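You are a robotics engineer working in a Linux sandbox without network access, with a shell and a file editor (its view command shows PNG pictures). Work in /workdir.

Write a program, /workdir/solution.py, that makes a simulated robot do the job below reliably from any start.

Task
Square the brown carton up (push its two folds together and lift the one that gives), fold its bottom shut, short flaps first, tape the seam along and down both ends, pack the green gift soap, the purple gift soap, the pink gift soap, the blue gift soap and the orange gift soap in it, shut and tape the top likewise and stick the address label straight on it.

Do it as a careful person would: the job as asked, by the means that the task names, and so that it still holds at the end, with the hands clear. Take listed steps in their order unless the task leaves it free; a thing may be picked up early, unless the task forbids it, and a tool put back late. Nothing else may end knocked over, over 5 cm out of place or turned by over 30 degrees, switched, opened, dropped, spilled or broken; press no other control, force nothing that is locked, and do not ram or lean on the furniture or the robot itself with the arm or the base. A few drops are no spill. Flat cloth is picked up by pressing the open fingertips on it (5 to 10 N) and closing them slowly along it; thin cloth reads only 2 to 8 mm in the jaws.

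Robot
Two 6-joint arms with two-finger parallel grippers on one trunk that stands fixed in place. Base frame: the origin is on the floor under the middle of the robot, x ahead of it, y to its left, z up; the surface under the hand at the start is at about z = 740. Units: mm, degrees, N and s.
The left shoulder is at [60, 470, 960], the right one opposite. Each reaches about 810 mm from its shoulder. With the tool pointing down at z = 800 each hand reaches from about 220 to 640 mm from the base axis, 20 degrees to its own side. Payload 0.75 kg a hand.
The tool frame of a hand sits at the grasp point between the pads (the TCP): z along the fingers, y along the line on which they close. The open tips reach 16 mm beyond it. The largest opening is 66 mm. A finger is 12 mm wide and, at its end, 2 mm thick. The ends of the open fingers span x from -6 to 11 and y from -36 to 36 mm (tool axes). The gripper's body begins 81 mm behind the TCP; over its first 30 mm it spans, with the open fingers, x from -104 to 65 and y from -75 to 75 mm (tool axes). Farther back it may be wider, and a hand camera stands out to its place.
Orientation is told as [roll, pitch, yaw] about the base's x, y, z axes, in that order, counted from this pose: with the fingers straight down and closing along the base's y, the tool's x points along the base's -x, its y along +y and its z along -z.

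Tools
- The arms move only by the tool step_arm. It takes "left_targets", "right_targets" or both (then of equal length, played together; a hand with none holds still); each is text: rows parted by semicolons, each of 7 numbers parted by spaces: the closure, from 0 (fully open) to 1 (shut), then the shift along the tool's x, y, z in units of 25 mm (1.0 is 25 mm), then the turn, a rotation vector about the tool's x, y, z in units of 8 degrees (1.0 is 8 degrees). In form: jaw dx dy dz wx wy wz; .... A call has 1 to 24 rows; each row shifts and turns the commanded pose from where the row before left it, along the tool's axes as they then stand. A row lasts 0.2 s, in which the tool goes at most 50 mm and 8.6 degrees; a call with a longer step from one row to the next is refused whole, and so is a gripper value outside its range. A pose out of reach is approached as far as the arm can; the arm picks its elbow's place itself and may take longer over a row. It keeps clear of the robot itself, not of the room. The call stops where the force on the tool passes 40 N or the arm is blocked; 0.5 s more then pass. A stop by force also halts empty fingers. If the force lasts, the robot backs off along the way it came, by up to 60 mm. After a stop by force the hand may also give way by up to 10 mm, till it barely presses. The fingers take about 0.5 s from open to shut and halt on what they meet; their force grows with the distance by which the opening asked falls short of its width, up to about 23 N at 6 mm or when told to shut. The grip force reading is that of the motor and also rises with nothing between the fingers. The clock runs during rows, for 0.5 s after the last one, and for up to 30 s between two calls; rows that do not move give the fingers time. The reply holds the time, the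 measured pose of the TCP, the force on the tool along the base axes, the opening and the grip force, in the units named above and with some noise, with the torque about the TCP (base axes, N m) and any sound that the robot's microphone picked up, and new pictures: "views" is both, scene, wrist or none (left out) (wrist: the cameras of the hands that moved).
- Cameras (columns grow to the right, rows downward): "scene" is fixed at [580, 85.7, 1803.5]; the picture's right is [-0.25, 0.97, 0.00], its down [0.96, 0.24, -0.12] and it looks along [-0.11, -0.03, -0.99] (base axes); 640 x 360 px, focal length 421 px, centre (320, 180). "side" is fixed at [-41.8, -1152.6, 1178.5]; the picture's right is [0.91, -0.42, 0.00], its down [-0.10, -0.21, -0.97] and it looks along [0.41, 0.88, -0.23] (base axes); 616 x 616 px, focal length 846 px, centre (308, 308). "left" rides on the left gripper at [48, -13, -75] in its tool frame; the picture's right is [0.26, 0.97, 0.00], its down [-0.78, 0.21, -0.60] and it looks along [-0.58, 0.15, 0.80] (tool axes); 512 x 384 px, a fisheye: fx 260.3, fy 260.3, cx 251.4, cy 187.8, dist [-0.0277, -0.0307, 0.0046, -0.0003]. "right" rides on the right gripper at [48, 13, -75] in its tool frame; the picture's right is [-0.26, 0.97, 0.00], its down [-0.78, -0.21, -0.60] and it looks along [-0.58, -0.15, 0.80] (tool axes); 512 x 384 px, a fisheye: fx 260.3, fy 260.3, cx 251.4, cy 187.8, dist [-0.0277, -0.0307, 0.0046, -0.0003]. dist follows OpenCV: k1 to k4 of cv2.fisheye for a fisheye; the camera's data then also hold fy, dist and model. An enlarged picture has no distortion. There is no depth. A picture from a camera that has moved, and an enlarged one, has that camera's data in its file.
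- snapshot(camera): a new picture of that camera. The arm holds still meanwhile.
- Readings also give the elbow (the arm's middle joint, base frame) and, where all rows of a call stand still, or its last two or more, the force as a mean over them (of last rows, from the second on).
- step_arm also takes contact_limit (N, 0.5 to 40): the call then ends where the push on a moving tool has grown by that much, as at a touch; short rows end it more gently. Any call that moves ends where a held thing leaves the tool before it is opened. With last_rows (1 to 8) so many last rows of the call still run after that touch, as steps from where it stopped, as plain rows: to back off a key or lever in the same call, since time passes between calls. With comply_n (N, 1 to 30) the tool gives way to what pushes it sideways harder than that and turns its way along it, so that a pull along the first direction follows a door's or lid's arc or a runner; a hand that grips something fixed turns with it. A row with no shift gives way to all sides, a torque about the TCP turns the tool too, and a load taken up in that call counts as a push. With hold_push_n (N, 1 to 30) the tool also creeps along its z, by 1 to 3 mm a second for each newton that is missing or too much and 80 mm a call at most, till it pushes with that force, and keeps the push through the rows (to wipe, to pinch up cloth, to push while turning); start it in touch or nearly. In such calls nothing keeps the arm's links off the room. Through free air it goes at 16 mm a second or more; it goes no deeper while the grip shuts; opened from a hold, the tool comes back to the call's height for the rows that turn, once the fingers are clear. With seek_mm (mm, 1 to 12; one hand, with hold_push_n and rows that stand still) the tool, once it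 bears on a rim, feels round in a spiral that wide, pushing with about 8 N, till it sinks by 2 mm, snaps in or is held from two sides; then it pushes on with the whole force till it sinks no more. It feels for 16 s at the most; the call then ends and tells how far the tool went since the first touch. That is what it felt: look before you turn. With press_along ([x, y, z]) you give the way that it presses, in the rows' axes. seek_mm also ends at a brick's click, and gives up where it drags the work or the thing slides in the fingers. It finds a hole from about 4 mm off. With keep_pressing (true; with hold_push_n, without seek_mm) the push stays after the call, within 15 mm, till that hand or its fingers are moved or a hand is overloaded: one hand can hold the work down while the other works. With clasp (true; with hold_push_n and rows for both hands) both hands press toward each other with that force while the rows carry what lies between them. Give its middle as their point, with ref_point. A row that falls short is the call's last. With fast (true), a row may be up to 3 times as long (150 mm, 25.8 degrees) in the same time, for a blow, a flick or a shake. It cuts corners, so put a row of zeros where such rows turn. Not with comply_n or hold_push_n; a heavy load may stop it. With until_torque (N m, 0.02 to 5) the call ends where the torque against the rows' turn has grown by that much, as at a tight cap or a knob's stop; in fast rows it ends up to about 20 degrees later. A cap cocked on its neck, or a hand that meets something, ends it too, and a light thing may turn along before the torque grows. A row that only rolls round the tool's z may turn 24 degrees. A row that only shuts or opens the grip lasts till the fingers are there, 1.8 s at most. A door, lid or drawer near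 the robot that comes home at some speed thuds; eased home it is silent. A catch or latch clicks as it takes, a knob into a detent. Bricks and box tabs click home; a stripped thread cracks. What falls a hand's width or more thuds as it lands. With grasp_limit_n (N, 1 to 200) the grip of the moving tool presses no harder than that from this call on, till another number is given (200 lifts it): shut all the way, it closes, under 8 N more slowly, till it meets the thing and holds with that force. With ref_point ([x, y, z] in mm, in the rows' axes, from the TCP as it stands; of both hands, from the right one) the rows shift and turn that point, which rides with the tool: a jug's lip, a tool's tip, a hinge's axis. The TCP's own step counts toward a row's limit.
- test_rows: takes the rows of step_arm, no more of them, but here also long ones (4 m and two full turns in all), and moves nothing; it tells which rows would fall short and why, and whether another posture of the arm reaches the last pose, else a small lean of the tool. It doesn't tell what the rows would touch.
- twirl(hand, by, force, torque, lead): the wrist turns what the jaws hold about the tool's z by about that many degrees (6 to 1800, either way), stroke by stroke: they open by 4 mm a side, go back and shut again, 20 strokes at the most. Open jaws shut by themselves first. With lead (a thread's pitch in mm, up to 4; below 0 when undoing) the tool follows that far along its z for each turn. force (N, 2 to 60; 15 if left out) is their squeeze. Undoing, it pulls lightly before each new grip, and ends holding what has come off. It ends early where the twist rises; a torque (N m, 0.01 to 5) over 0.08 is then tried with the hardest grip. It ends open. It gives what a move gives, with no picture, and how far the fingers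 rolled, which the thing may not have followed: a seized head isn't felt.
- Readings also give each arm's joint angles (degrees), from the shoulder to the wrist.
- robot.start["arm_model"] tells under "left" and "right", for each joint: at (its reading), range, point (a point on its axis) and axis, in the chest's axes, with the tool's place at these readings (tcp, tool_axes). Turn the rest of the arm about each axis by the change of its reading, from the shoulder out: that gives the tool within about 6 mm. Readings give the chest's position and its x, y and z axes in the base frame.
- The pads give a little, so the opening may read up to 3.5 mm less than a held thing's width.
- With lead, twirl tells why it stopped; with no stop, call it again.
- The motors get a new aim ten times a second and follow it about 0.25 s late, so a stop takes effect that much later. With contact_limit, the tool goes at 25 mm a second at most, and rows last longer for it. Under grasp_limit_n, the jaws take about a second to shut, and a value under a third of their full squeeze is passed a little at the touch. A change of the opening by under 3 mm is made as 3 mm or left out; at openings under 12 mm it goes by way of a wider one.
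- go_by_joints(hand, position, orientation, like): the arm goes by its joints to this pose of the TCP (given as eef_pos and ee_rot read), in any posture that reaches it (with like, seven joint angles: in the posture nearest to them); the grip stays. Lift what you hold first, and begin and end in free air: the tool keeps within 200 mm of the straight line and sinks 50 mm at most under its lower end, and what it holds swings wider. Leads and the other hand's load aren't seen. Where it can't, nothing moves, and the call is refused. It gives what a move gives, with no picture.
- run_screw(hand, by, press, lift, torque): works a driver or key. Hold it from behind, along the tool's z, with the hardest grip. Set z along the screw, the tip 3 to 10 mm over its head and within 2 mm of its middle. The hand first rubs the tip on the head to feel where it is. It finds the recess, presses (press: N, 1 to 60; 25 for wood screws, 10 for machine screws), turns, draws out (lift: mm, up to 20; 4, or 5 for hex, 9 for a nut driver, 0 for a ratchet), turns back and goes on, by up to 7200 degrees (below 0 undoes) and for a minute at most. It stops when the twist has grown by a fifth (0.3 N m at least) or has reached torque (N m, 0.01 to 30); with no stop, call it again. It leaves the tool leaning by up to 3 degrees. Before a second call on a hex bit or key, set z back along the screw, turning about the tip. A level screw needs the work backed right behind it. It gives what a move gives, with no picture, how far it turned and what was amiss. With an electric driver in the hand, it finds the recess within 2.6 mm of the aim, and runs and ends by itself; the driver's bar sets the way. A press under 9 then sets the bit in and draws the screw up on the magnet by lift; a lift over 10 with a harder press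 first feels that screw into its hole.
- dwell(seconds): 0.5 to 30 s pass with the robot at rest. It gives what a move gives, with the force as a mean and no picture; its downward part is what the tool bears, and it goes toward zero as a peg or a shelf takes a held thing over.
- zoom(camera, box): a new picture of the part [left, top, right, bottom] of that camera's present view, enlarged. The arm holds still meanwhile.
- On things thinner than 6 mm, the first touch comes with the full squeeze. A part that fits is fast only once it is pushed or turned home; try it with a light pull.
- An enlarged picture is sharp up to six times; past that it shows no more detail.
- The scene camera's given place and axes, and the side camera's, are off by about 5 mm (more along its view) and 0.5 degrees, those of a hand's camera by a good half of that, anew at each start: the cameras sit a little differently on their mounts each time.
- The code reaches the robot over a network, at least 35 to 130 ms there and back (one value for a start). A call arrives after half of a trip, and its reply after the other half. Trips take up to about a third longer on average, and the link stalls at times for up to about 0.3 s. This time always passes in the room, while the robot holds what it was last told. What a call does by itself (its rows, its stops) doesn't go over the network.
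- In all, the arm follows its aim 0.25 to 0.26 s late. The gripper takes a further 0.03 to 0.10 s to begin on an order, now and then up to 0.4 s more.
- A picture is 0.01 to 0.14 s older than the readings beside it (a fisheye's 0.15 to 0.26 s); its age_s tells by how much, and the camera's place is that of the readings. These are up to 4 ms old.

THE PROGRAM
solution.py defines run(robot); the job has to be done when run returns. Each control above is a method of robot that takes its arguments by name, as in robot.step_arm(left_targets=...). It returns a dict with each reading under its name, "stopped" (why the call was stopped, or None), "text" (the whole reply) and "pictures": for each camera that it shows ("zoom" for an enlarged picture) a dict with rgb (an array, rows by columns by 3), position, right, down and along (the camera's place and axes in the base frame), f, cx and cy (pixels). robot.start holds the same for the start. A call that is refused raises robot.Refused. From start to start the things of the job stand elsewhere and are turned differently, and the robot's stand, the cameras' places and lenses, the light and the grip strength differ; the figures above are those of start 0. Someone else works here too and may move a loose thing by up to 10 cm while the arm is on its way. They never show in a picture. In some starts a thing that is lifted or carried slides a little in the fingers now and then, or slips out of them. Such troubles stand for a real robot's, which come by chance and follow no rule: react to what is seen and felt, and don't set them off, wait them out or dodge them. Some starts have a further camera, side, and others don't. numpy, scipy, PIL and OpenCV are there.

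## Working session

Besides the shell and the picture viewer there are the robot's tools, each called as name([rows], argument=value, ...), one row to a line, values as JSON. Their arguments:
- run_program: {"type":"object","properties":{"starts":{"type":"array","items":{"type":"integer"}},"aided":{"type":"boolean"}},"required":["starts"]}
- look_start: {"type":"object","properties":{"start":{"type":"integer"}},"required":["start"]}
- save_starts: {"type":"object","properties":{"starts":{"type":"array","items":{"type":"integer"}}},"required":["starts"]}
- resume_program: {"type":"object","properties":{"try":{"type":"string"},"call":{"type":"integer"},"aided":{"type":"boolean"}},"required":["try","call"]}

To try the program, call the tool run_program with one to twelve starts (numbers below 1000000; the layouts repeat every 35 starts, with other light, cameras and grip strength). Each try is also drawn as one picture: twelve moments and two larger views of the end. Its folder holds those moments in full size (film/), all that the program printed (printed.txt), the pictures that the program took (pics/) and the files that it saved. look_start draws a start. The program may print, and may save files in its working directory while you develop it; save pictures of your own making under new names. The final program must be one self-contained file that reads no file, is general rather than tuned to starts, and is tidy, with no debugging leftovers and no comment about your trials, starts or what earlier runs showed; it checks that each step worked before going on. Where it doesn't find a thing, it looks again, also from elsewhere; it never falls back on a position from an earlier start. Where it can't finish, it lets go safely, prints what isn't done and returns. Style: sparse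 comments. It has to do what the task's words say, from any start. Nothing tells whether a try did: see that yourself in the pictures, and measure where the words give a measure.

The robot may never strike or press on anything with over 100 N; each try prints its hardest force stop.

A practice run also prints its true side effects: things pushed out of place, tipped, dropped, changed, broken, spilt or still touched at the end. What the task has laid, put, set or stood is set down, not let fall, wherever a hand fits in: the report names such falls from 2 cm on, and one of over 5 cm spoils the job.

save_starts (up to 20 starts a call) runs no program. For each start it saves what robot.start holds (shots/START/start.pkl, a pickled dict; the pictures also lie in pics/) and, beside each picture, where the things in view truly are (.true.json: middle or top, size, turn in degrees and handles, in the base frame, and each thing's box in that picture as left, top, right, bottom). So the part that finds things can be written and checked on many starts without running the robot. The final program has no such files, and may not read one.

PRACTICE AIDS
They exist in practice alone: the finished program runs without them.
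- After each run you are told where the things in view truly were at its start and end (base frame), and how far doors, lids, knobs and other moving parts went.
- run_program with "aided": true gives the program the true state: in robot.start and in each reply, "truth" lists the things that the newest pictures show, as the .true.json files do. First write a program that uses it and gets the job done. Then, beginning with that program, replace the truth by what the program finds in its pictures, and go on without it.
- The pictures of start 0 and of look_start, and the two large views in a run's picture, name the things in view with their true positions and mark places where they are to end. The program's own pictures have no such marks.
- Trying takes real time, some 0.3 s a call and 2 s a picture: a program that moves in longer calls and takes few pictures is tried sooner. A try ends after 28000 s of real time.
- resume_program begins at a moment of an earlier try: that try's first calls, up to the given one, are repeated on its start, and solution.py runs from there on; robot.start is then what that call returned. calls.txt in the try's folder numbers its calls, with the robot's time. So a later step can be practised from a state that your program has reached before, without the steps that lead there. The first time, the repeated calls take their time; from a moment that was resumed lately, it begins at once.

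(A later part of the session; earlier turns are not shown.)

```bash
cd /workdir && cat f/c_pic.py f/d_fit.py; cat mk3.sh dev/over.py dev/log.py dev/ed.py dev/all.sh
```

```text
# ---------------------------------------------------------------------------------------- pictures

class Picture:
    def __init__(self, data, error=np.zeros(6)):
        self.rgb = np.asarray(data["rgb"])
        self.place = vec(*data["position"]) + error[:3]
        self.axes = np.array([data[name] for name in ("right", "down", "along")], float) @ turn(error[3:]).T
        self.focal, self.centre = data["f"], vec(data["cx"], data["cy"])

    def pixel(self, points):
        local = (points - self.place) @ self.axes.T
        return self.centre + self.focal * local[..., :2] / np.maximum(local[..., 2:], 1)

    def scale(self, point):
        """Pixels to the millimetre."""
        return self.focal / ((point - self.place) @ self.axes[2])

    def point(self, pixels, z):
        rays = (pixels - self.centre) / self.focal @ self.axes[:2] + self.axes[2]
        return self.place + rays * (z - self.place[2]) / rays[..., 2:]

    def colours(self, points):
        return cv2.remap(self.rgb, np.float32(self.pixel(points)), None, cv2.INTER_LINEAR,
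                         borderMode=cv2.BORDER_REPLICATE).astype(np.float32)


def grid(centre, angle, half_length, half_width, step):
    """Level points round `centre`: rows follow each other along `angle`, columns to the left of it."""
    along, across = (np.arange(-half, half + step / 2, step)[:, None] for half in (half_length, half_width))
    return centre + (along * heading(angle))[:, None] + across * heading(angle + 90)


def polygon(corners, shape):
    mask = np.zeros(shape, np.uint8)
    cv2.fillConvexPoly(mask, cv2.convexHull(np.round(corners * 16).astype(np.int32)), 255, cv2.LINE_AA, 4)
    return mask.astype(np.float32) / 255


class Eye:
    """The scene camera. It is tied to the arms by the fingertips that it has seen."""

    SPREAD = np.r_[[6] * 3, [.5] * 3, [1.3, .4, .4, 3, 1.7, 3] * 2]
    SHOWN = ((67, 51, 69, -72, 81, 73), (76, 47, 87, -99, 52, 85), (61, 42, 98, 26, -32, 27),
             (41, 58, 64, -102, -71, 18), (29, 35, 101, -81, -53, 47))

    def __init__(self, rig):
        self.rig, self.error = rig, np.zeros(6)
        self.whole = rig.robot.start["pictures"]["scene"]
        self.sights = []

    def overview(self):
        return Picture(self.rig.call("snapshot", camera="scene")["pictures"]["scene"], self.error)

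    def zoom(self, point, span):
        whole = Picture(self.whole, self.error)
        size = vec(*whole.rgb.shape[1::-1])
        half = size / 2 * min(span * whole.scale(point) / size[1], 1)
        middle = np.clip(whole.pixel(point), half, size - half)
        box = [int(value) for value in (*middle - half, *middle + half)]
        return self.rig.call("zoom", camera="scene", box=box)["pictures"]["zoom"]

    def close_up(self, point, span):
        return Picture(self.zoom(point, span), self.error)

    def glance(self, arm):
        """A picture of what lies before a hand's fingers."""
        data = self.rig.call("zoom", camera=arm.name, box=[56, 0, 456, 300])["pictures"]["zoom"]
        (tcp, rot, _), (read_tcp, read_rot, _) = arm.forward(arm.q), arm.forward(arm.q - arm.zero)
        place, twist = vec(*data["position"]), rot @ read_rot.T
        return Picture(data, np.r_[tcp + twist @ (place - read_tcp) - place, turn_between(np.eye(3), twist)])

    def from_hand(self, point):
        arm = min(self.rig.arms, key=lambda arm: norm(point - arm.shoulder) + 1000 * arm.busy)
        rot = aim(bearing(point - arm.shoulder), 86)
        arm.empty()
        arm.travel(To(point + rot @ vec(130, 0, -160), rot, 0))
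        arm.grip(0, rows=1)
        picture = self.glance(arm)
        self.rig.tuck(arm)
        return picture

    def find(self, name, finder, point, span):
        """What `finder` makes of a picture of a place; failing that, of a wider one, then of one from a hand."""
        for view in (lambda: self.close_up(point, span), lambda: self.close_up(point, 1.5 * span),
                     lambda: self.from_hand(point)):
            found = finder(view())
            if found:
                return found
        raise Trouble(f"{name} was not found")

    def survey(self):
        def tied(arm):
            return sum(sight[0] is arm for sight in self.sights) >= 3

        for arm in self.rig.arms:
            for q in () if tied(arm) else self.SHOWN:
                self.show(arm, q)
            self.rig.tuck(arm)
            if not tied(arm):
                raise Trouble(f"the scene camera did not see the {arm.name} fingers")

    def show(self, arm, q):
        arm.row = arm.row._replace(jaw=0)
        arm.glide(arm.route(vec(*q)))
        arm.grip(0, rows=1)
        data = self.zoom(arm.at, 190)
        pixels = find_fingertips(Picture(data, self.error), *arm.forward(arm.q)[:2])
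        if pixels is not None:
            self.sights.append((arm, arm.q, data, pixels))
            self.refit()

    def refit(self):
        def misfit(errors):
            self.error, self.rig.left.zero, self.rig.right.zero = np.split(errors * self.SPREAD, 3)
            misses = []
            for arm, q, data, pixels in self.sights:
                tcp, rot, _ = arm.forward(q)
                picture = Picture(data, self.error)
                first, second = (picture.pixel(tcp + OPEN_TIPS @ rot.T) - pixels) / picture.scale(tcp)
                misses += [*(first + second) / 2, *(first - second)]
            return np.r_[errors, 2.5 * np.arcsinh(np.array(misses) / 2.5)]

        misfit(least_squares(misfit, np.zeros(18)).x)


OPEN_TIPS = np.array([(2.7, -34, 13.3), (2.7, 34, 13.3)])


def find_fingertips(picture, tcp, rot):
    """The pixels of the open fingers' two tips, dark against wood or card."""
    scale = picture.scale(tcp)
    half, span, play = (int(mm * scale) for mm in (30, 45, 4))
    warmth = picture.rgb @ np.float32([1, 0, -.8])
    places, matches = picture.pixel(tcp + OPEN_TIPS @ rot.T), []
    for side, tip, place in zip((-1, 1), OPEN_TIPS, places):
        def finger(length, grow):
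            sections = ((grow, 5, -1, 1), (-length, 5 + .35 * length, .07 * length - 1, .48 * length + 1))
            corners = [(a * (x + grow), side * y, z) for z, x, inside, outside in sections
                       for a in (-1, 1) for y in (inside - grow, outside + grow)]
            return polygon(picture.pixel(tcp + (tip + corners) @ rot.T) - place + half, (2 * half + 1,) * 2)

        inner, outer = finger(16, 0), finger(16, 3) * (1 - finger(40, 0))
        patch = cv2.getRectSubPix(warmth, (2 * (half + span) + 1,) * 2, tuple(place))
        low, high = np.percentile(patch, [3, 80])
        behind = np.clip((patch - low) / (high - low) * 4 - 1.5, 0, 1).astype(np.float32)
        matches.append(cv2.matchTemplate(behind, outer / outer.sum() - inner / inner.sum(), cv2.TM_CCORR))
    both = sum(cv2.dilate(match, np.ones((2 * play + 1,) * 2)) for match in matches)
    near = polygon(cv2.minMaxLoc(both)[3] + (play + 1) * vec((-1, -1), (-1, 1), (1, -1), (1, 1)), both.shape)
    peaks = [cv2.minMaxLoc(match * near) for match in matches]
    if min(peak[1] for peak in peaks) > .55:
        return places + np.array([peak[3] for peak in peaks]) - span


# --------------------------------------------------------------------------- shapes seen in pictures

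class Edges:
    """How strongly, and which way, edges run in a picture; shapes made of quadrangles are fitted to it."""

    def __init__(self, picture, near):
        self.picture, self.scale = picture, picture.scale(near)
        tones = np.log(cv2.GaussianBlur(picture.rgb.astype(np.float32), (0, 0), max(.7 * self.scale, .7)) + 12)
        tones += 1.5 * (tones - tones.mean(axis=2, keepdims=True))
        down, right = np.gradient(tones, axis=(0, 1))
        strength = (right ** 2 + down ** 2).sum(axis=2)
        field = np.dstack([(down ** 2 - right ** 2).sum(axis=2), -2 * (right * down).sum(axis=2)])
        self.field = field / (strength + 8 * np.median(strength))[..., None]

    def visible(self, quads):
        """Sample places on the edges that nothing hides: the corners between which they lie, and where."""
        corners = quads.reshape(-1, 3)
        ends = np.roll(np.arange(len(corners)).reshape(-1, 4), -1, axis=1).ravel()
        counts = (norm(corners[ends] - corners, axis=1) / 8).astype(int) + 1
        first = np.repeat(np.arange(len(corners)), counts)
        part = np.concatenate([(np.arange(count) + .5) / count for count in counts])[:, None]
        points = corners[first] + (corners[ends[first]] - corners[first]) * part
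        rays = self.picture.place - points
        rays /= norm(rays, axis=1, keepdims=True)
        seen = ~np.tril(norm(points[:, None] - points, axis=2) < 3.5, -1).any(axis=1)
        for origin, one, _, other in quads:
            sides = np.broadcast_to(np.column_stack([one - origin, other - origin]), (len(points), 3, 2))
            hit = np.linalg.solve(np.dstack([sides, 1e-6 - rays]), (points - origin)[..., None])[..., 0]
            seen &= (np.abs(hit[:, :2] - .5).max(axis=1) > .495) | (hit[:, 2] < 2.5)
        return first[seen], ends[first][seen], part[seen]

    def scores(self, quads, samples, field):
        first, second, part = samples
        pixels = self.picture.pixel(quads.reshape(len(quads), -1, 3)).astype(np.float32)
        x, y = (pixels[:, second] - pixels[:, first]).transpose(2, 0, 1)
        found = cv2.remap(field, pixels[:, first] + np.dstack([x, y]) * part.astype(np.float32), None, cv2.INTER_LINEAR)
        return ((x * x - y * y) * found[..., 0] + 2 * x * y * found[..., 1]) / (x * x + y * y + 4)

    def fit(self, shape, guess, span, lever):
        """The state within `span` of `guess` in which `shape` fits best, and how well (up to 1).

        `lever` tells how many millimetres the edges move for each unit of the state.
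        """
        random = np.random.default_rng(0)
        count = int(np.clip(np.prod(np.maximum(span * lever / 2.5, 1)[:4]), 300, 40000))
        states, best = guess + span * random.uniform(-1, 1, (count, len(guess))), guess
        for blur in (5, 4, 3, 3, 2, 2, 1.5, 1.5, 1, 1, 1, 1):
            samples = self.visible(shape(best[None])[0])
            field = cv2.GaussianBlur(self.field, (0, 0), blur * self.scale)
            scores = np.concatenate([self.scores(shape(some), samples, field).mean(axis=1)
                                     for some in np.array_split(states, len(states) // 300)])
            order = np.argsort(-scores * (1 - .1 * (((states - guess) / (span + 1e-6)) ** 2).mean(axis=1)))
            elite, best = states[order[:10 + int(10 * blur)]], states[order[:4]].mean(axis=0)
            best = best if blur < 2 else elite[0]
            steps = random.normal(size=(500, len(guess))) * random.uniform(0, blur, (500, 1)) / lever
            states = np.vstack([elite, np.clip(np.resize(elite, steps.shape) + steps, guess - span, guess + span)])
        return best, scores[order[0]]


def placed(points, states):
    """Points of a shape in the base frame, for states that begin with x, y and a turn."""
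    x, y, angle = states[:, :3, None, None].transpose(1, 0, 2, 3)
    along, across, z = np.moveaxis(points, -1, 0)
    return np.stack([x + along * cos(angle) - across * sin(angle), y + along * sin(angle) + across * cos(angle),
                     z + 0 * x], axis=-1)


def prism(outline, bottom, top):
    return [[(*a, bottom), (*b, bottom), (*b, top), (*a, top)] for a, b in zip(outline, np.roll(outline, -1, axis=0))]


def block(length, width, bottom, top):
    """The shape of a block's top and sides; with no height, of a sheet."""
    ring = np.array([(-1, -1), (1, -1), (1, 1), (-1, 1)]) * vec(length, width) / 2
    quads = [[(*corner, top) for corner in ring]] + (prism(ring, bottom, top) if top > bottom else [])
    return lambda states: placed(np.array(quads), states)


def drooping_label(z):
    """The shape of the label when one end is held at this height."""
    corners = np.array([[(-57, -38, z), (53, -38, z - 26), (53, 38, z - 30), (-57, 38, z - 3)]])
    return lambda states: placed(corners, states)


LYING, ON_FLAPS, ON_END, STANDING = "lying", "on its flaps", "on its end", "standing"
LONG, SHORT, DEEP, FLAP, TAPE = 111.5, 76.5, 48, 75, 48


class Carton:
    """Where the carton is and how it is folded. On the table, `u` runs along it and `n` across it.

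    Its state is x, y, the bearing of n, the angle between its walls, and how far the upper flaps at
    +u, -u, +n and -n are folded in. A lying carton is placed by the middle of its lowest wall.
    """

    LEVER = vec(1, 1, 2, 1.8, 1, 1, 1, 1)

    def __init__(self, stance, place, angle, corner=90, flaps=(0, 0, 0, 0)):
        self.stance, self.angle, self.corner, self.flaps = stance, angle, corner, vec(*flaps)
        self.state = vec(place[0], place[1], angle, corner, *flaps)
        self.taped = all(self.flaps == 90)
        self.n, self.u = heading(angle), heading(angle + 90)
        self.height = {LYING: 0, ON_FLAPS: 2 * DEEP + FLAP - 2, ON_END: 2 * LONG, STANDING: 2 * DEEP - 1}[stance]
        self.top = level(place, TABLE + self.height)
        self.corners = self.panels(self.state[None]).reshape(-1, 3)
        self.middle = self.corners.reshape(4, 12, 3)[:, :4].mean(axis=(0, 1))

    def at(self, along, across, up):
        return self.top + self.u * along + self.n * across + UP * up

    def moved(self, place, angle):
        return Carton(self.stance, place, angle, self.corner, self.flaps)

    def folded(self, *flaps):
        return Carton(self.stance, self.top, self.angle, self.corner, flaps)

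    def panels(self, states):
        count, quads = len(states), []
        lower = np.full(count, 0 if self.stance in (LYING, ON_FLAPS) else 90)
        for upper, (out, depth, half, hinge) in zip(states[:, 4:].T, (
                (vec(1, 0, 0), LONG, SHORT, DEEP - 5), (vec(-1, 0, 0), LONG, SHORT, DEEP - 5),
                (vec(0, 1, 0), SHORT, LONG, DEEP - 1), (vec(0, -1, 0), SHORT, LONG, DEEP - 1))):
            side, foot = np.cross(UP, out), np.tile(out * (depth - 1), (count, 1))
            quads.append([foot + side * a * (half - 1) + UP * b * hinge for a, b in ((-1, -1), (1, -1), (1, 1), (-1, 1))])
            for way, angle in ((UP, upper[:, None]), (-UP, lower[:, None])):
                bare = FLAP - TAPE / 2 * (self.taped and half == LONG and way is UP)
                root, flap = foot + way * hinge, bare * (way * cos(angle) - out * sin(angle))
                quads.append([root + side * a * (half - 4) + b * flap for a, b in ((-1, 0), (1, 0), (1, 1), (-1, 1))])
        u, n, h = np.array(quads).transpose(3, 2, 0, 1)
        corner = states[:, 3, None, None]
        if self.stance == LYING:
            n = n + SHORT - 1
            points = h, u - n * cos(corner), TABLE + 3 + n * sin(corner) + np.minimum(n, 4) * cos(corner)
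        elif self.stance == ON_END:
            points = n, -h, TABLE + LONG + u
        else:
            points = n * sin(corner), u - n * cos(corner), self.top[2] - DEEP + 1 + h
        return placed(np.stack(points, axis=-1), states)

    def tumbled(self, place, rot, gap):
        """A function that takes a pose along as the carton is turned by `rot` and held `gap` above `place`."""
        middle = level(place, TABLE + gap - ((self.corners - self.middle) @ rot.T)[:, 2].min())
        return lambda pose: pose._replace(at=middle + rot @ (pose.at - self.middle), rot=rot @ pose.rot)

    def roof(self, points, clearance=35):
        """How high a hand must stay over these places."""
        local, corners = ((p - self.top) @ np.array([self.u, self.n]).T for p in (points, self.corners))
        outside = np.maximum(corners.min(axis=0) - local, local - corners.max(axis=0)).max(axis=1)
        return np.where(outside < clearance, self.corners[:, 2].max() + .63 * clearance, 0)

    def fitted(self, edges, shift, swing, corner=0, flaps=0):
        span = np.r_[shift, shift, swing, corner, np.ones(4) * flaps * (not self.taped)]
        state, score = edges.fit(self.panels, self.state, span, self.LEVER)
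        return Carton(self.stance, state, state[2], state[3], state[4:].round()), score


#!/bin/bash
# mk3.sh 'args of drive'
cd /workdir; cat f/*.py dev/over.py dev/log.py $2 > solution.py; printf "\ndef run(robot): drive(robot,$1)\n" >> solution.py; python3 -m py_compile solution.py
# ---- development overlay (not part of the final program)
import pickle as _pk, os as _os, json as _js, time as _tm, traceback as _tb
np.set_printoptions(precision=1, suppress=True, linewidth=170)
class Dev:
    r=None; n=0; truth={}; t=0; t0=_tm.time(); tag=''; meta=None
_LOG=open('log.txt','w',buffering=1); import builtins as _bi
def print(*a): _bi.print(*a,file=_LOG)
_call=Rig.call
def _logged(self,tool,**k):
    Dev.n+=1; f=getattr(self.robot,tool)
    class P:
        Refused=self.robot.Refused
        def __getattr__(s,name):
            def g(**kw):
                r=f(**kw); Dev.t=r.get('time_s',Dev.t); Dev.r=r if 'left_force' in r else Dev.r
                for t in r.get('truth',None) or []: Dev.truth[t['name'].replace('brown carton ','')]=dict(t,t=Dev.t,n=Dev.n)
                for cam,p in (r.get('pictures') or {}).items():
                    _os.makedirs('shot',exist_ok=True)
                    _pk.dump(dict({a:b for a,b in p.items() if a!='rgb'},png=cv2.imencode('.png',p['rgb'][...,::-1])[1],camera=kw.get('camera'),truth=r.get('truth'),tag=Dev.tag,meta=Dev.meta),open(f'shot/{Dev.n:04d}.pkl','wb'))
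                for ln in r['text'].split('\n'):
                    if tool not in ('zoom','snapshot','test_rows') and ln.strip() and not ln.startswith(('time_s','left_','right_','chest ','stopped in','stops so far','left joints allow','right joints allow')): print(f'#{Dev.n} NOTE',ln[:150])
                if r['stopped']: print(f'#{Dev.n} STOP',r['stopped'][:80])
                for h in ('left','right'):
                    if tool=='step_arm' and h+'_targets' in kw and (r['stopped'] or norm(r[h+'_force'])>27): print(f'#{Dev.n} FORCE',h[0],round(norm(r[h+'_force'])),np.round(r[h+'_force']),np.delete(r[h+'_joint angles'],2).round(),[f'{f.name}' for f in _tb.extract_stack()[-12:-3] if f.name not in ('g','move','play','call','told','attempt','drive','run','<lambda>','_logged')][-3:])
                return r
            return g
    robot=self.robot; self.robot=P()
    try: return _call(self,tool,**k)
    finally: self.robot=robot
Rig.call=_logged

# ---- development logging
import io as _io, sys as _sys
def fresh(k,age=1): t=Dev.truth.get(k); return t if t and Dev.n-t['n']<age else None
def true_middle():
    for a,b in (('brown carton','back wall'),('left wall','right wall')):
        if fresh(a,4) and fresh(b,4):
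            p,q=vec(*Dev.truth[a]['centre']),vec(*Dev.truth[b]['centre']); return (p+q)/2,p-q,a[0]
    return None,None,None
def hinges():
    K=('right wall','right bottom flap','left bottom flap','front bottom flap','back bottom flap','right top flap','left top flap','front top flap','back top flap')
    v=[f"{Dev.truth[k]['now']:.0f}" if fresh(k,4) else '?' for k in K]; return f"w{v[0]} b[{' '.join(v[1:5])}] t[{' '.join(v[5:])}]"
def say(*a): print(f'#{Dev.n}',*a)
_look=Job.look
def look(s,*expected,**k):
    Dev.tag='look '+Dev.step; e=expected[0] if expected else s.carton; Dev.meta=dict(stance=e.stance,state=e.state,freedom=k,error=s.eye.error)
    c=_look(s,*expected,**k); m,d,w=true_middle(); Dev.meta=None; Dev.tag=Dev.step; err=''
    if m is not None:
        Dev.off=m-c.middle; err=f'true-est {Dev.off}'
        if abs(d[2])<20 and norm(d)>100 and c.stance!=LYING: err+=f' {wrap(bearing(d)-c.angle,90):.0f}'
    say('look',c.stance[:6],c.state.round().astype(int),'moved',(c.state-e.state)[:3].round().astype(int),err,hinges()); return c
Job.look=look
def peek(job,point,span):
    "a picture for me only"
    side=job.rig.robot_pictures.get('side')
    if side is None: return job.eye.zoom(point,span)
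    p=Picture(side); h=min(span*p.scale(point)/2,308); m=np.clip(p.pixel(point),h,616-h); job.rig.call('zoom',camera='side',box=[int(v) for v in (*m-h,*m+h)])
def true_gun(arm):
    g=fresh('red tape gun')
    if not g: return None,None
    hp=vec(*g['handles'][0]); d=vec(*g['centre'])-hp; G0=arm.rot@Dev.held.axes
    def f(r):
        G=turn(r)@G0; return np.r_[G@vec(93.5,17.5,0)-d,2*(acos(G[2,2])-g['tilt']),.03*r]
    G=turn(least_squares(f,ZERO+.01).x)@G0
    return hp+G@vec(232.5,-33,0),G
_move=Arm.move
def move(s,*w,**k):
    _move(s,*w,**k)
    if Dev.zs is not None: Dev.zs.append('%.1f/%.0f'%(s.at[2]-740,Dev.r[s.name+'_force'][2]))
    if _sys._getframe(1).f_code.co_name=='lift_fold' and k.get('speed')==40: Dev.lift.append('%.0f/%.1f/%.0f,%.0f'%(s.rig.left.force[2],s.rig.left.at[2]-740,s.lag[1],s.lag[2]))
    if Dev.gun and norm(s.tip)>100:
        j=Dev.job; b=j.carton; peek(j,s.at+UP*40,380); X,G=true_gun(s); f=lambda v:vec(v@b.u,v@b.n,v[2])
        say('gun goal',f(s.goal.at-b.top).round(),'read',f(s.at-b.top).round(),'F%.0f g%.1f'%(norm(s.row.push),s.gap),*(() if X is None else ('true',f(X-Dev.off*vec(1,1,0)-b.top).round(),'tool',((X-Dev.off*vec(1,1,0)-s.at)@s.rot).round(),'tilt %.0f lean %.0f swing %.0f'%(atan(-f(G[:,0])[0],-G[2,0]),acos(G[2,2])-90,wrap(bearing(G[:,2])-b.angle+180)))))
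Arm.move=move
_feel=Arm.feel
def feel(s,*a,**k):
    Dev.zs=[]
    try: x=_feel(s,*a,**k); return x
    finally: say('felt',s.name,' '.join(Dev.zs)); Dev.zs=None
Dev.zs=None
Arm.feel=feel
_grip=Arm.grip
def grip(s,jaw,*a,**k):
    _grip(s,jaw,*a,**k)
    if jaw==1: say('gap',s.gap,'N',Dev.r[s.name+'_finger_force'],'lag',s.lag)
Arm.grip=grip
_follow=Rig.follow
def follow(s,ways,**k):
    n=Dev.n; _follow(s,ways,**k); b=s.carton; f=lambda v:vec(v@b.u,v@b.n,v[2]).round()
    if Dev.peek: peek(Dev.job,b.top+UP*30,420)
    say('followed',Dev.n-n,*[f'{a.name[0]} at {f(a.at-b.top)} lag {f(a.lag)} push {f(a.row.push)}' for a in ways],*([hinges()] if Dev.peek else []))
Rig.follow=follow
def traced(name):
    f=getattr(Job,name)
    def g(s,*a,**k):
        r=f(s,*a,**k); say('end',name,*[f'{x.name[0]}z{x.at[2]:.0f}' for x in s.rig.arms if x.busy]); return r
    setattr(Job,name,g)
for _n in 'pin hold_shut take_gun put_gun'.split(): traced(_n)
class _P(_pk.Pickler):
    def persistent_id(s,o):
        if o is Dev.robot: return 'robot'
        if isinstance(o,type) and globals().get(o.__name__) is o and o.__module__==Job.__module__: return o.__name__
class _U(_pk.Unpickler):
    def persistent_load(s,i): return Dev.robot if i=='robot' else globals()[i]
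Dev.peek=False; Dev.step=''; Dev.gun=False; Dev.off=ZERO
def drive(robot,resume=None,last=99,peeks=False):
    "resume=(run folder, step index)"
    Dev.robot=robot; first=0; Dev.peek=peeks
    if resume:
        import glob
        first=resume[1]; Dev.n,Dev.off,job=_U(open(glob.glob(f"/workdir/runs/{resume[0]}_start{_os.getcwd().split('_start')[1]}/ck{first}.pkl")[0],'rb')).load()
        for a in job.rig.arms: a.read(robot.start)
        job.carton=job.rig.carton
    else:
        job=Job(robot); job.rig.robot_pictures=robot.start['pictures']
    Dev.job=job
    for i,(name,step) in list(enumerate(job.steps()))[first:last+1]:
        _P(open(f'ck{i}.pkl','wb')).dump((Dev.n,Dev.off,job)); Dev.step=Dev.tag=name; say('==',i,name,f't{Dev.t:.0f} real{_tm.time()-Dev.t0:.0f}')
        def told():
            try: return step()
            except Trouble as e:
                say('TROUBLE',str(e)[:150],[f'{f.name}:{f.lineno}' for f in _tb.extract_tb(e.__traceback__)[1:5]],*[f'{a.name[0]}{a.at.round()} gap{a.gap}' for a in job.rig.arms])
                try: peek(job,job.carton.middle,600); job.eye.overview(); say(hinges())
                except Exception: pass
                raise
        try: job.attempt(told)
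        except Exception as e:
            say('FAILED',repr(e),[f'{f.name}:{f.lineno}' for f in _tb.extract_tb(e.__traceback__)[1:6]])
            try: peek(job,job.carton.middle,600); job.eye.overview(); say(hinges())
            except Exception: pass
            return
        if i==0: say('zero',job.left.zero,job.right.zero,'bounds',round(job.edge),round(job.right_bound),round(job.left_bound),job.rig.card,'n',len(job.eye.sights))
    say('DONE',f't{Dev.t:.0f} real{_tm.time()-Dev.t0:.0f}')


_refined=refined
def refined(picture,thing,shape,*a,**k):
    r=_refined(picture,thing,shape,*a,**k)
    if picture.place[2]<1300 and len(a)==2 and a[0]>10: say('glance',None if r is None else ((r.middle-thing.middle)[:2].round(),round(r.angle-thing.angle)))
    return r
_tp=taped_part
def taped_part(*a): r=_tp(*a); say('taped %.2f'%r); return r
_rt=Job.run_tape
def run_tape(s,gun,ends): _rt(s,gun,ends); say('ends',ends)
Job.run_tape=run_tape
_fl=find_label
def find_label(picture,near,*a):
    r=_fl(picture,near,*a); say('label',r and ((r.middle-near)[:2].round(),round(r.angle-(a[1] if len(a)>1 else 0),1))); return r

_lf=Job.lift_fold
def lift_fold_(s,f):
    Dev.lift=['dip%.0f %.0f/%.1f'%(acos(s.left.rot[2,2])-90,s.left.force[2],s.left.at[2]-740)]
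    try: _lf(s,f)
    finally: say('lift',*Dev.lift)
Job.lift_fold=lift_fold_

_bel=Gun.believe
def believe(s,st): Dev.held=s; _bel(s,st)
Gun.believe=believe
def gun_line(g):
    s,b=g.arm,g.box; X,G=true_gun(s); f=lambda v:vec(v@b.u,v@b.n,v[2])
    out=['goal',f(s.goal.at-b.top).round(),'read',f(s.at-b.top).round(),'F%.0f g%.1f'%(norm(s.row.push),s.gap)]
    if X is not None: out+=['true',f(X-Dev.off*vec(1,1,0)-b.top).round(),Rotation.from_matrix(s.rot.T@G@GUN_IN_HAND.T).as_euler('yzx',True).round(),'tls %.0f %.0f %.0f'%(atan(-f(G[:,0])[0],-G[2,0]),acos(G[2,2])-90,wrap(bearing(G[:,2])-b.angle+180))]
    return out
_see=Gun.see
def see(s,face):
    Dev.meta=dict(q=s.arm.q,zero=s.arm.zero,error=s.eye.error,box=s.box.state,off=Dev.off,prior=s.state); Dev.tag='gun'; Dev.score=0
    try: r=_see(s,face)
    finally: Dev.meta=None; Dev.tag=Dev.step
    say('see',face,s.state.round(),'%.2f'%Dev.score,*gun_line(s)); return r
Gun.see=see
_fit=Edges.fit
def fit_(s,*a): r=_fit(s,*a); Dev.score=r[1]; return r
Edges.fit=fit_
_st=Gun.stroke
def stroke(s,*a):
    k=len(s.sounds); r=_st(s,*a); n=s.sounds[k:].count('rip'); peek(Dev.job,s.arm.at+UP*40,380); say('stroke',a,r,n,*gun_line(s)); return r
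Gun.stroke=stroke
import os; os.chdir('/workdir')
def sub(f,a,b,n=1):
    if '/' not in f: f=[ 'f/'+x for x in sorted(os.listdir('f')) if x.startswith(f) and x.endswith('.py')][0]
    s=open(f).read(); assert s.count(a)>=1,(f,a)
    assert n!=1 or s.count(a)==1,('many',f,a)
    open(f,'w').write(s.replace(a,b))
def cut(f,a,b,new):
    "replace from a up to (not including) b"
    f=[ 'f/'+x for x in sorted(os.listdir('f')) if x.startswith(f) and x.endswith('.py')][0]
    s=open(f).read(); i=s.index(a); j=s.index(b,i+1) if b else len(s); open(f,'w').write(s[:i]+new+s[j:])
#!/bin/bash
cd /workdir/dev; export OMP_NUM_THREADS=1
python3 dry2.py $(seq 0 17) > /tmp/d1.txt 2>&1 & python3 dry2.py $(seq 18 34) > /tmp/d2.txt 2>&1; wait; cat /tmp/d1.txt /tmp/d2.txt | cut -c1-260
```

```bash
cd /workdir && grep -h "as far as" runs/12[468]_start*/log.txt | cut -c1-200 | head -20; grep -h "as far as" runs/12[468]_start*/log.txt | wc -l; grep -l "as far as" runs/128_start*/calls.txt | head -2; ls runs/128_start52; cat dev/dry2.py | head -150
```

```text
#996 NOTE right hand out of reach, approached as far as the arm can: row 1 (row 1: the arm would meet the robot's body; short by 16.0 mm and 0.0 degrees)
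#146 NOTE left hand out of reach, approached as far as the arm can: row 5 (row 5: the arm would meet the robot's body; short by 8.0 mm and 0.0 degrees)
#147 NOTE left hand out of reach, approached as far as the arm can: row 1 (row 1: the arm would meet the robot's body; short by 4.0 mm and 0.0 degrees)
#231 NOTE left hand out of reach, approached as far as the arm can: row 1 (row 1: the arm would meet the robot's body; short by 4.0 mm and 1.0 degrees)
#242 NOTE left hand out of reach, approached as far as the arm can: row 1 (row 1: the arm would meet the robot's body; short by 3.0 mm and 1.0 degrees)
#374 NOTE left hand out of reach, approached as far as the arm can: row 6 (row 6: the arm would meet the robot's body; short by 15.0 mm and 0.0 degrees)
#89 NOTE left hand out of reach, approached as far as the arm can: row 1 (row 1: the arm would meet the robot's body; short by 4.0 mm and 1.0 degrees)
#138 NOTE left hand out of reach, approached as far as the arm can: row 5 (row 5: the arm would meet the robot's body; short by 8.0 mm and 0.0 degrees)
#945 NOTE right hand out of reach, approached as far as the arm can: row 8 (row 8: the arm would meet the robot's body; short by 4.0 mm and 1.0 degrees)
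#948 NOTE right hand out of reach, approached as far as the arm can: row 1 (row 1: the arm would meet the robot's body; short by 14.0 mm and 0.0 degrees)
#97 NOTE left hand out of reach, approached as far as the arm can: row 1 (row 1: the arm would meet the robot's body; short by 9.0 mm and 1.0 degrees)
#109 NOTE left hand out of reach, approached as far as the arm can: row 1 (row 1: the arm would meet the robot's body; short by 4.0 mm and 0.0 degrees)
#172 NOTE left hand out of reach, approached as far as the arm can: row 6 (row 6: the arm would meet the robot's body; short by 4.0 mm and 0.0 degrees)
#559 NOTE right hand out of reach, approached as far as the arm can: row 4 (row 4: the arm can't take that pose from this posture; short by 3.0 mm and 2.0 degre
#556 NOTE right hand out of reach, approached as far as the arm can: row 12 (row 12: joint 4 at its end (1 is at the shoulder); short by 22.0 mm and 3.0 degrees
#868 NOTE right hand out of reach, approached as far as the arm can: row 4 (row 4: the arm would meet the robot's body; short by 4.0 mm and 1.0 degrees)
#871 NOTE right hand out of reach, approached as far as the arm can: row 1 (row 1: the arm would meet the robot's body; short by 17.0 mm and 0.0 degrees)
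#887 NOTE right hand out of reach, approached as far as the arm can: row 4 (row 4: the arm can't take that pose from this posture; short by 7.0 mm and 3.0 degre
#814 NOTE right hand out of reach, approached as far as the arm can: row 3 (row 3: the arm can't take that pose from this posture; short by 5.0 mm and 3.0 degre
#596 NOTE right hand out of reach, approached as far as the arm can: row 16 (row 16: joint 4 at its end (1 is at the shoulder); short by 21.0 mm and 3.0 degrees
23
calls.txt
ck0.pkl
ck1.pkl
ck10.pkl
ck11.pkl
ck12.pkl
ck13.pkl
ck14.pkl
ck15.pkl
ck16.pkl
ck2.pkl
ck3.pkl
ck4.pkl
ck5.pkl
ck6.pkl
ck7.pkl
ck8.pkl
ck9.pkl
film
film.png
log.txt
pics
printed.txt
shot
solution.py
"kinematic dry run of the job over layouts: python3 dry2.py [-v] layouts..."
from ld import *
from lay import layout
from fake import Fake
import traceback,os
G=code(*sorted(f for f in os.listdir('/workdir/f') if f.endswith('.py'))); globals().update(G)
B=pickle.load(open('/workdir/dev/bounds.pkl','rb'))
def bounds(i):
    E,c,a=B[i]; lx=layout(i)['label'][0]
    if i in (9,16,17,21,34): E=min((208,258,308),key=lambda e:abs(lx-e-118)); c=(E+(355 if i==34 else 378),c[1],740)
    return E,Thing(vec(*c),a)
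G['SAG'][:]=0; G['STICTION'][:]=0; G['STICTION_LOADED'][:]=0; G['STIFFNESS'][:]*=1e3
class Dry(Job):
    stage=''
    def look(s,expected=None,*_,**k):
        if expected is not None and not hasattr(s,'edge'): expected=Carton(LYING,s.L['c'],s.L['yaw']+90,2)
        s.carton=s.rig.carton=expected or s.carton; s.rig.tuck(); return s.carton
    def find_label(s,*a): return Thing(vec(*s.L['label'],824),s.L.get('lyaw',-90)+90)
    def find_gun(s): return Thing(s.label.at(0,109,-46),s.label.angle)
    def find_soaps(s): return {k:Thing(vec(*c,779),y) for k,(c,y) in s.L['soaps'].items()}
Eye.survey=lambda s:None
G['refined']=lambda p,t,*a,**k:t; G['taped_part']=lambda *a:1; G['find_label']=lambda p,near,span,angle:Thing(near,angle)
def feel(s,reach,way=-UP): z=752 if s.side<0 else 741.5; s.move(To(level(s.at,z))); return s.at[2]
Arm.feel=feel
_read=Arm.read
def read(s,r):
    _read(s,r); s.gap=getattr(s.rig,'gap',s.gap)
Arm.read=read
GAPS=dict(take_soap=49,stand_up=3,take_gun=21,splay=3,drag=3,pack=49,take_label=.5)
def wrapstage(n):
    f=getattr(Job,n)
    def g(s,*a,**k):
        old=s.stage; s.stage=n; s.rig.gap=GAPS.get(n,getattr(s.rig,'gap',0)); r=f(s,*a,**k); s.stage=old; return r
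    setattr(Dry,n,g)
ST='slide pin lift_fold stand_up fold_short_flaps fold_long_flaps hold_shut take_gun run_tape put_gun clasp splay pack drag hold_short_flaps fold_top take_label lay_label press_label'.split()
for n in ST:
    if hasattr(Job,n): wrapstage(n)
if os.path.exists('/workdir/dev/dry_extra.py'): exec(open('/workdir/dev/dry_extra.py').read())
GUNPTS=(GUN_FACES.reshape(-1,3)-GUN_GRIP)@GUN_IN_HAND.T
V='-v' in sys.argv; ids=[int(a) for a in sys.argv[1:] if a[0]!='-'] or range(35)
for i in ids:
    r=Fake(i,G); j=Dry(r); j.L=layout(i); G['find_bounds']=lambda *a:bounds(i); W={}
    def watch(h,q):
        a=r.A[h]; p,R,(P,_)=a.forward(q); o=p+(np.vstack([HAND_OUTLINE,GUNPTS]) if j.stage in('run_tape','put_gun') and h=='right' and a.load>.3 else HAND_OUTLINE)@R.T; w=W.setdefault((j.stage,h[0]),[0,999,999,999,999])
        if j.stage==os.environ.get('DRAW'): TRACE.append(o)
        if os.environ.get('DECK')==j.stage and ((o[:,2]<839)&(o[:,0]<185)).any():
            k=np.argmin(np.where(o[:,2]<839,o[:,0],999)); print(h,o[k].round(),'tool',((o[k]-p)@R).round(),'tcp',p.round(),[f'{f.name}:{f.lineno}' for f in traceback.extract_stack()[-12:-4] if f.name not in ('g','move','play','call')])
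        low=o[o[:,2]<839]; w[0]=max(w[0],norm(P[3]-P[0])); w[1]=min(w[1],margin(q)); w[2]=min(w[2],abs(q[4]))
        w[3]=min(w[3],low[:,0].min()-185 if len(low) else 999); w[4]=min(w[4],((o[:,2]-740)*.72-j.rig.card.ahead(o)+999*((o[:,1]<getattr(j,'right_bound',0)+5)|(o[:,1]>getattr(j,'right_bound',0)+490))).min())
    r.watch=watch; r.both=lambda:hands_apart(r,j.stage); msg=''
    try:
        for step in STEPS: step(j) if callable(step) else getattr(j,step)()
    except Trouble as t: msg=f'FAIL {j.stage}: {t}'+(traceback.format_exc() if V else '')
    bad=[f"{k[0][:12]}.{k[1]}:"+','.join(n+f'{v:.0f}' for n,v,b in zip(('w','m','s','deck','card'),w,(w[0]>564,w[1]<3,w[2]<6,w[3]<0,w[4]<5)) if b or V) for k,w in W.items() if V or w[0]>564 or w[1]<3 or w[2]<6 or w[3]<0 or w[4]<5]
    print(i,f't{r.t:.0f}',('\n  ' if V else ' ').join(bad),'|',*[f'{k[0][:9]}.{k[1]}{v:.0f}' for k,v in LEAN.items() if v>4],'| near',*[f'{k[:11]}{v:.0f}' for k,v in NEAR.items() if v<30],msg); '-w' in sys.argv and print(*[(k,v) for k,v in WHERE.items() if NEAR[k]<30],sep='\n'); os.environ.get("K") and print({k:round(v) for k,v in NEAR.items() if k[:1]=="L" and v<110}); LEAN.clear(); NEAR.clear(); WHERE.clear()
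    if TRACE:
        pic=Picture(r.start['pictures']['scene']); im=cv2.resize(pic.rgb,None,fx=2,fy=2); P=np.vstack(TRACE); TRACE.clear(); c=j.rig.card
        gap=(P[:,2]-740)*.72-c.ahead(P)
        for p in pic.pixel(P[gap<3]): cv2.circle(im,tuple((2*p).astype(int).tolist()),2,(255,0,0),-1)
        for p in pic.pixel(np.array([c.at(0,y) for y in range(-300,300,10)])): cv2.circle(im,tuple((2*p).astype(int).tolist()),1,(0,255,255),-1)
        m=(2*pic.pixel(c.at(-60,-100))).astype(int); im=im[max(m[1]-200,0):m[1]+200,max(m[0]-280,0):m[0]+280].copy(); cv2.putText(im,str(i),(4,16),0,.55,(255,255,0),2)
        globals().setdefault('IMS',[]).append(im); sheet(IMS,3)
```

```bash
cd /workdir && grep -l "joint 4 at its end\|can't take that pose" runs/12[468]_start*/log.txt; for f in $(grep -l "joint 4 at its end\|can't take that pose" runs/12[468]_start*/log.txt); do echo $f; grep -B3 -A3 "joint 4 at its end\|can't take that pose" $f | cut -c1-220; done; cat dev/dry_extra.py
```

```text
runs/128_start39/log.txt
runs/128_start46/log.txt
runs/128_start49/log.txt
runs/128_start52/log.txt
runs/128_start63/log.txt
runs/128_start39/log.txt
#538 followed 3 l at [ 82. -13.  36.] lag [ 4. -1.  0.] push [ 3. -1. -1.]
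#542 look standi [394 -36  57  91  -2  -1  -5 -31] moved [ 9 10  4] true-est [-0.1 -1.1 -1. ] 1 w89 b[90 ? 90 90] t[0 1 -27 -4]
#542 == 15 fold the top t933 real1154
#559 NOTE right hand out of reach, approached as far as the arm can: row 4 (row 4: the arm can't take that pose from this posture; short by 3.0 mm and 2.0 degre
#566 look standi [393 -37  58  91  -2  -1 -20 -31] moved [-2 -1  1] true-est [-0.6 -1.  -1. ] 1 w89 b[? ? 90 90] t[0 1 -27 -18]
#598 followed 21 l at [ 71. -10.   6.] lag [  3.  -0. -16.] push [ -3.  -3. -16.] r at [-55. -12. -16.] lag [-1.  2.  2.] push [ 1.  0. -3.]
#604 followed 6 r at [-40. -10. -17.] lag [ 6.  0. -1.] push [ 3. -2. -1.]
runs/128_start46/log.txt
#530 followed 3 l at [69. -9. 37.] lag [ 6. -3. -1.] push [ 2. -1. -4.]
#534 look standi [419 -41  55  90  -2   8  -6 -30] moved [11 11  5] true-est [ 2.   5.5 -1. ] 1 w89 b[90 ? 90 90] t[0 1 -27 -4]
#534 == 15 fold the top t953 real1187
#556 NOTE right hand out of reach, approached as far as the arm can: row 12 (row 12: joint 4 at its end (1 is at the shoulder); short by 22.0 mm and 3.0 degrees
#557 look standi [419 -37  56  90  -2   8 -18 -29] moved [0 3 1] true-est [ 2.1  4.9 -1. ] 1 w89 b[90 ? 90 90] t[0 1 -27 -15]
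#589 followed 21 l at [ 181. -145.   22.] lag [-108.  135.  -33.] push [ -9.   7. -18.] r at [-54. -10. -11.] lag [-2. -0. -3.] push [ 1.  2. -4.]
#595 followed 6 r at [-33. -11. -11.] lag [-1.  1. -7.] push [  5.   1. -17.]
runs/128_start49/log.txt
#865 followed 3 l at [ 82. -12.  40.] lag [ 5. -2. -4.] push [ 3. -0. -8.]
#869 look standi [425 -38  55  90  -3   0  -4 -32] moved [11 10  5] true-est [-3.8 -0.4 -0.5] -0 w90 b[90 ? 90 90] t[-0 0 -29 -4]
#869 == 15 fold the top t1446 real1956
#887 NOTE right hand out of reach, approached as far as the arm can: row 4 (row 4: the arm can't take that pose from this posture; short by 7.0 mm and 3.0 degre
#894 look standi [426 -37  54  90  -3   0 -18 -29] moved [1 1 0] true-est [-4.  -0.4 -0.5] 0 w90 b[? ? ? 90] t[-0 0 -29 -17]
#926 followed 21 l at [75. -7.  7.] lag [ -1.  -3. -18.] push [ -4.   0. -17.] r at [-58. -10. -14.] lag [ 2.  0. -0.] push [-0.  0. -7.]
#932 followed 6 r at [-44. -12. -18.] lag [10.  2. -0.] push [  5.   3. -11.]
runs/128_start52/log.txt
#792 followed 1 l at [86. -9. 38.] lag [ 2. -0. -2.] push [ 0. -0. -1.]
#796 look standi [393 -20  59  89  -2   0  -5 -32] moved [ 8 10  6] true-est [-1.4  1.7 -1. ] -1 w91 b[90 ? 90 90] t[1 1 -29 -3]
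#796 == 15 fold the top t1405 real1921
#814 NOTE right hand out of reach, approached as far as the arm can: row 3 (row 3: the arm can't take that pose from this posture; short by 5.0 mm and 3.0 degre
#821 look standi [393 -20  59  89  -1   0 -20 -32] moved [-1  0  0] true-est [-1.2  1.4 -1. ] -2 w91 b[? ? 90 90] t[1 1 -29 -18]
#853 followed 21 l at [ 72. -10.   7.] lag [  2.  -0. -18.] push [ -4.  -2. -16.] r at [-56. -11. -16.] lag [-0.  1.  3.] push [-1.  1. -5.]
#859 followed 6 r at [-41. -11. -17.] lag [ 7.  1. -1.] push [ 4.  1. -3.]
runs/128_start63/log.txt
#570 followed 3 l at [ 77. -61.  36.] lag [3. 1. 0.] push [3. 2. 0.]
#575 look standi [ 415 -100   51   89   -4   -1   -6  -26] moved [9 5 5] true-est [ 3.8  0.3 -1. ] -1 w90 b[90 ? 90 ?] t[-2 1 -28 -3]
#575 == 15 fold the top t1006 real1249
#596 NOTE right hand out of reach, approached as far as the arm can: row 16 (row 16: joint 4 at its end (1 is at the shoulder); short by 21.0 mm and 3.0 degrees
#598 look standi [ 416 -101   52   89   -4    1  -20  -26] moved [ 1 -1  1] true-est [ 4.1 -0.  -1. ] -1 w90 b[? ? ? 90] t[-2 1 -28 -17]
#629 followed 21 l at [ 179. -142.    9.] lag [-105.  132.  -19.] push [ -9.   7. -17.] r at [-56.  -8. -11.] lag [ 0. -2. -3.] push [ 2. -0. -3.]
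#635 followed 6 r at [-31. -10. -10.] lag [-3.  0. -8.] push [  6.  -1. -17.]
STEPS=[lambda j:[s() for n,s in j.steps()]]
Dry.find_soap=lambda s,c:s.soaps[c]
Dry.find_label=lambda s,near,span,angle=0:Thing(vec(*s.L['label'],824),s.L.get('lyaw',-90)+90) if angle==0 else Thing(near,angle)
Eye.glance=lambda *a:None
class _S(list):
    def __contains__(s,x): return x!='snap'
    def count(s,x): return 9
    def __getitem__(s,k): return ['rip']*9
_ri=Rig.__init__
def _i(s,r): _ri(s,r); s.sounds=_S()
Rig.__init__=_i
_eased=Arm.eased
def eased(s,p):
    q=_eased(s,p)
    if q is not p and sys._getframe(2).f_code.co_name=='track' and sys._getframe(3).f_code.co_name!='track' and 'postures' not in [sys._getframe(k).f_code.co_name for k in (3,4)]:
        k=(j.stage,s.name[0]); LEAN[k]=max(LEAN.get(k,0),norm(turn_between(p.rot,q.rot)))
    return q
Arm.eased=eased; LEAN={}
if '-q' in sys.argv:
    _play=Rig.play
    def play(s,paths,**k):
        if j.stage in os.environ.get('S','').split(): print(j.stage,*[f'{a.name[0]} {p[-1][0].round()}' for a,p in paths.items()],sys._getframe(2).f_lineno)
        _play(s,paths,**k)
    Rig.play=play
def _cloud():
    P=[]
    def box(x,y,z):
        g=np.array(np.meshgrid(*[np.linspace(a,b,max(2,int((b-a)/14)+1)) for a,b in (x,y,z)])).reshape(3,-1).T
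        P.append(g[((g==[x[0],y[0],z[0]])|(g==[x[1],y[1],z[1]])).any(axis=1)])
    box((-28,28),(-75,75),(-98,-73)); box((45,65),(-25,25),(-90,-70)); box((-110,-60),(-25,25),(-138,-96)); box((-32,32),(-32,32),(-200,-98))
    return np.vstack(P)
CLOUD=_cloud()
def hand_cloud(a,q,jaw):
    p,R,_=a.forward(q); g=33*(1-jaw)
    F=[(sx*x,sy*(g+y),z) for z,x,y in ((16,5,2),(5,9,8),(-5,12,13),(-20,17,19),(-35,22,25),(-50,30,25),(-70,30,25)) for sx in (-1,0,1) for sy in (-1,1)]
    return p+np.vstack([CLOUD,F])@R.T
NEAR={}
def hands_apart(r,stage):
    c=[hand_cloud(r.A[h],r.q[h],r.jaw[h]) for h in ('left','right')]
    from scipy.spatial.distance import cdist
    for k,(h,o) in enumerate((('left','right'),('right','left'))):
        P=r.A[o].forward(r.q[o])[2][0]; L=np.vstack([np.linspace(P[1],P[2],12),np.linspace(P[2],P[3],12)]); C=c[k]
        if stage=='run_tape' and h=='right': p,R,_=r.A[h].forward(r.q[h]); C=np.vstack([C,p+GUNPTS@R.T])
        key='L'+h[0]+stage; d=cdist(C,L).min()-45
        if d<NEAR.get(key,999): NEAR[key]=d; WHERE[key]=[f'{f.name}:{f.lineno}' for f in traceback.extract_stack()[-12:-4] if f.name not in ('g','move','play','call')]
    if norm(c[0].mean(0)-c[1].mean(0))<400:
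        from scipy.spatial.distance import cdist
        D=cdist(*c)
        if D.min()<NEAR.get(stage,999):
            NEAR[stage]=D.min(); ix=np.unravel_index(D.argmin(),D.shape); WHERE[stage]=[((c[k][ix[k]]-r.A[h].forward(r.q[h])[0])@r.A[h].forward(r.q[h])[1]).round() for k,h in enumerate(('left','right'))]+[sys._getframe(7).f_lineno]
WHERE={}
TRACE=[]

_PRY,_NOD=map(float,os.environ.get('GUN','0 0').split())
def _see(s,face):
    s.believe(vec(_NOD,s.state[1] if face else 0,0,0,0)); return True
Gun.see=_see; Gun.pried=lambda s:_PRY
if os.environ.get('OLD'):
    _cut=Gun.cut
    def cut_(s): _cut(s); s.arm.shift(UP*80); s.arm.shift(-UP*80)
    Gun.cut=cut_
```

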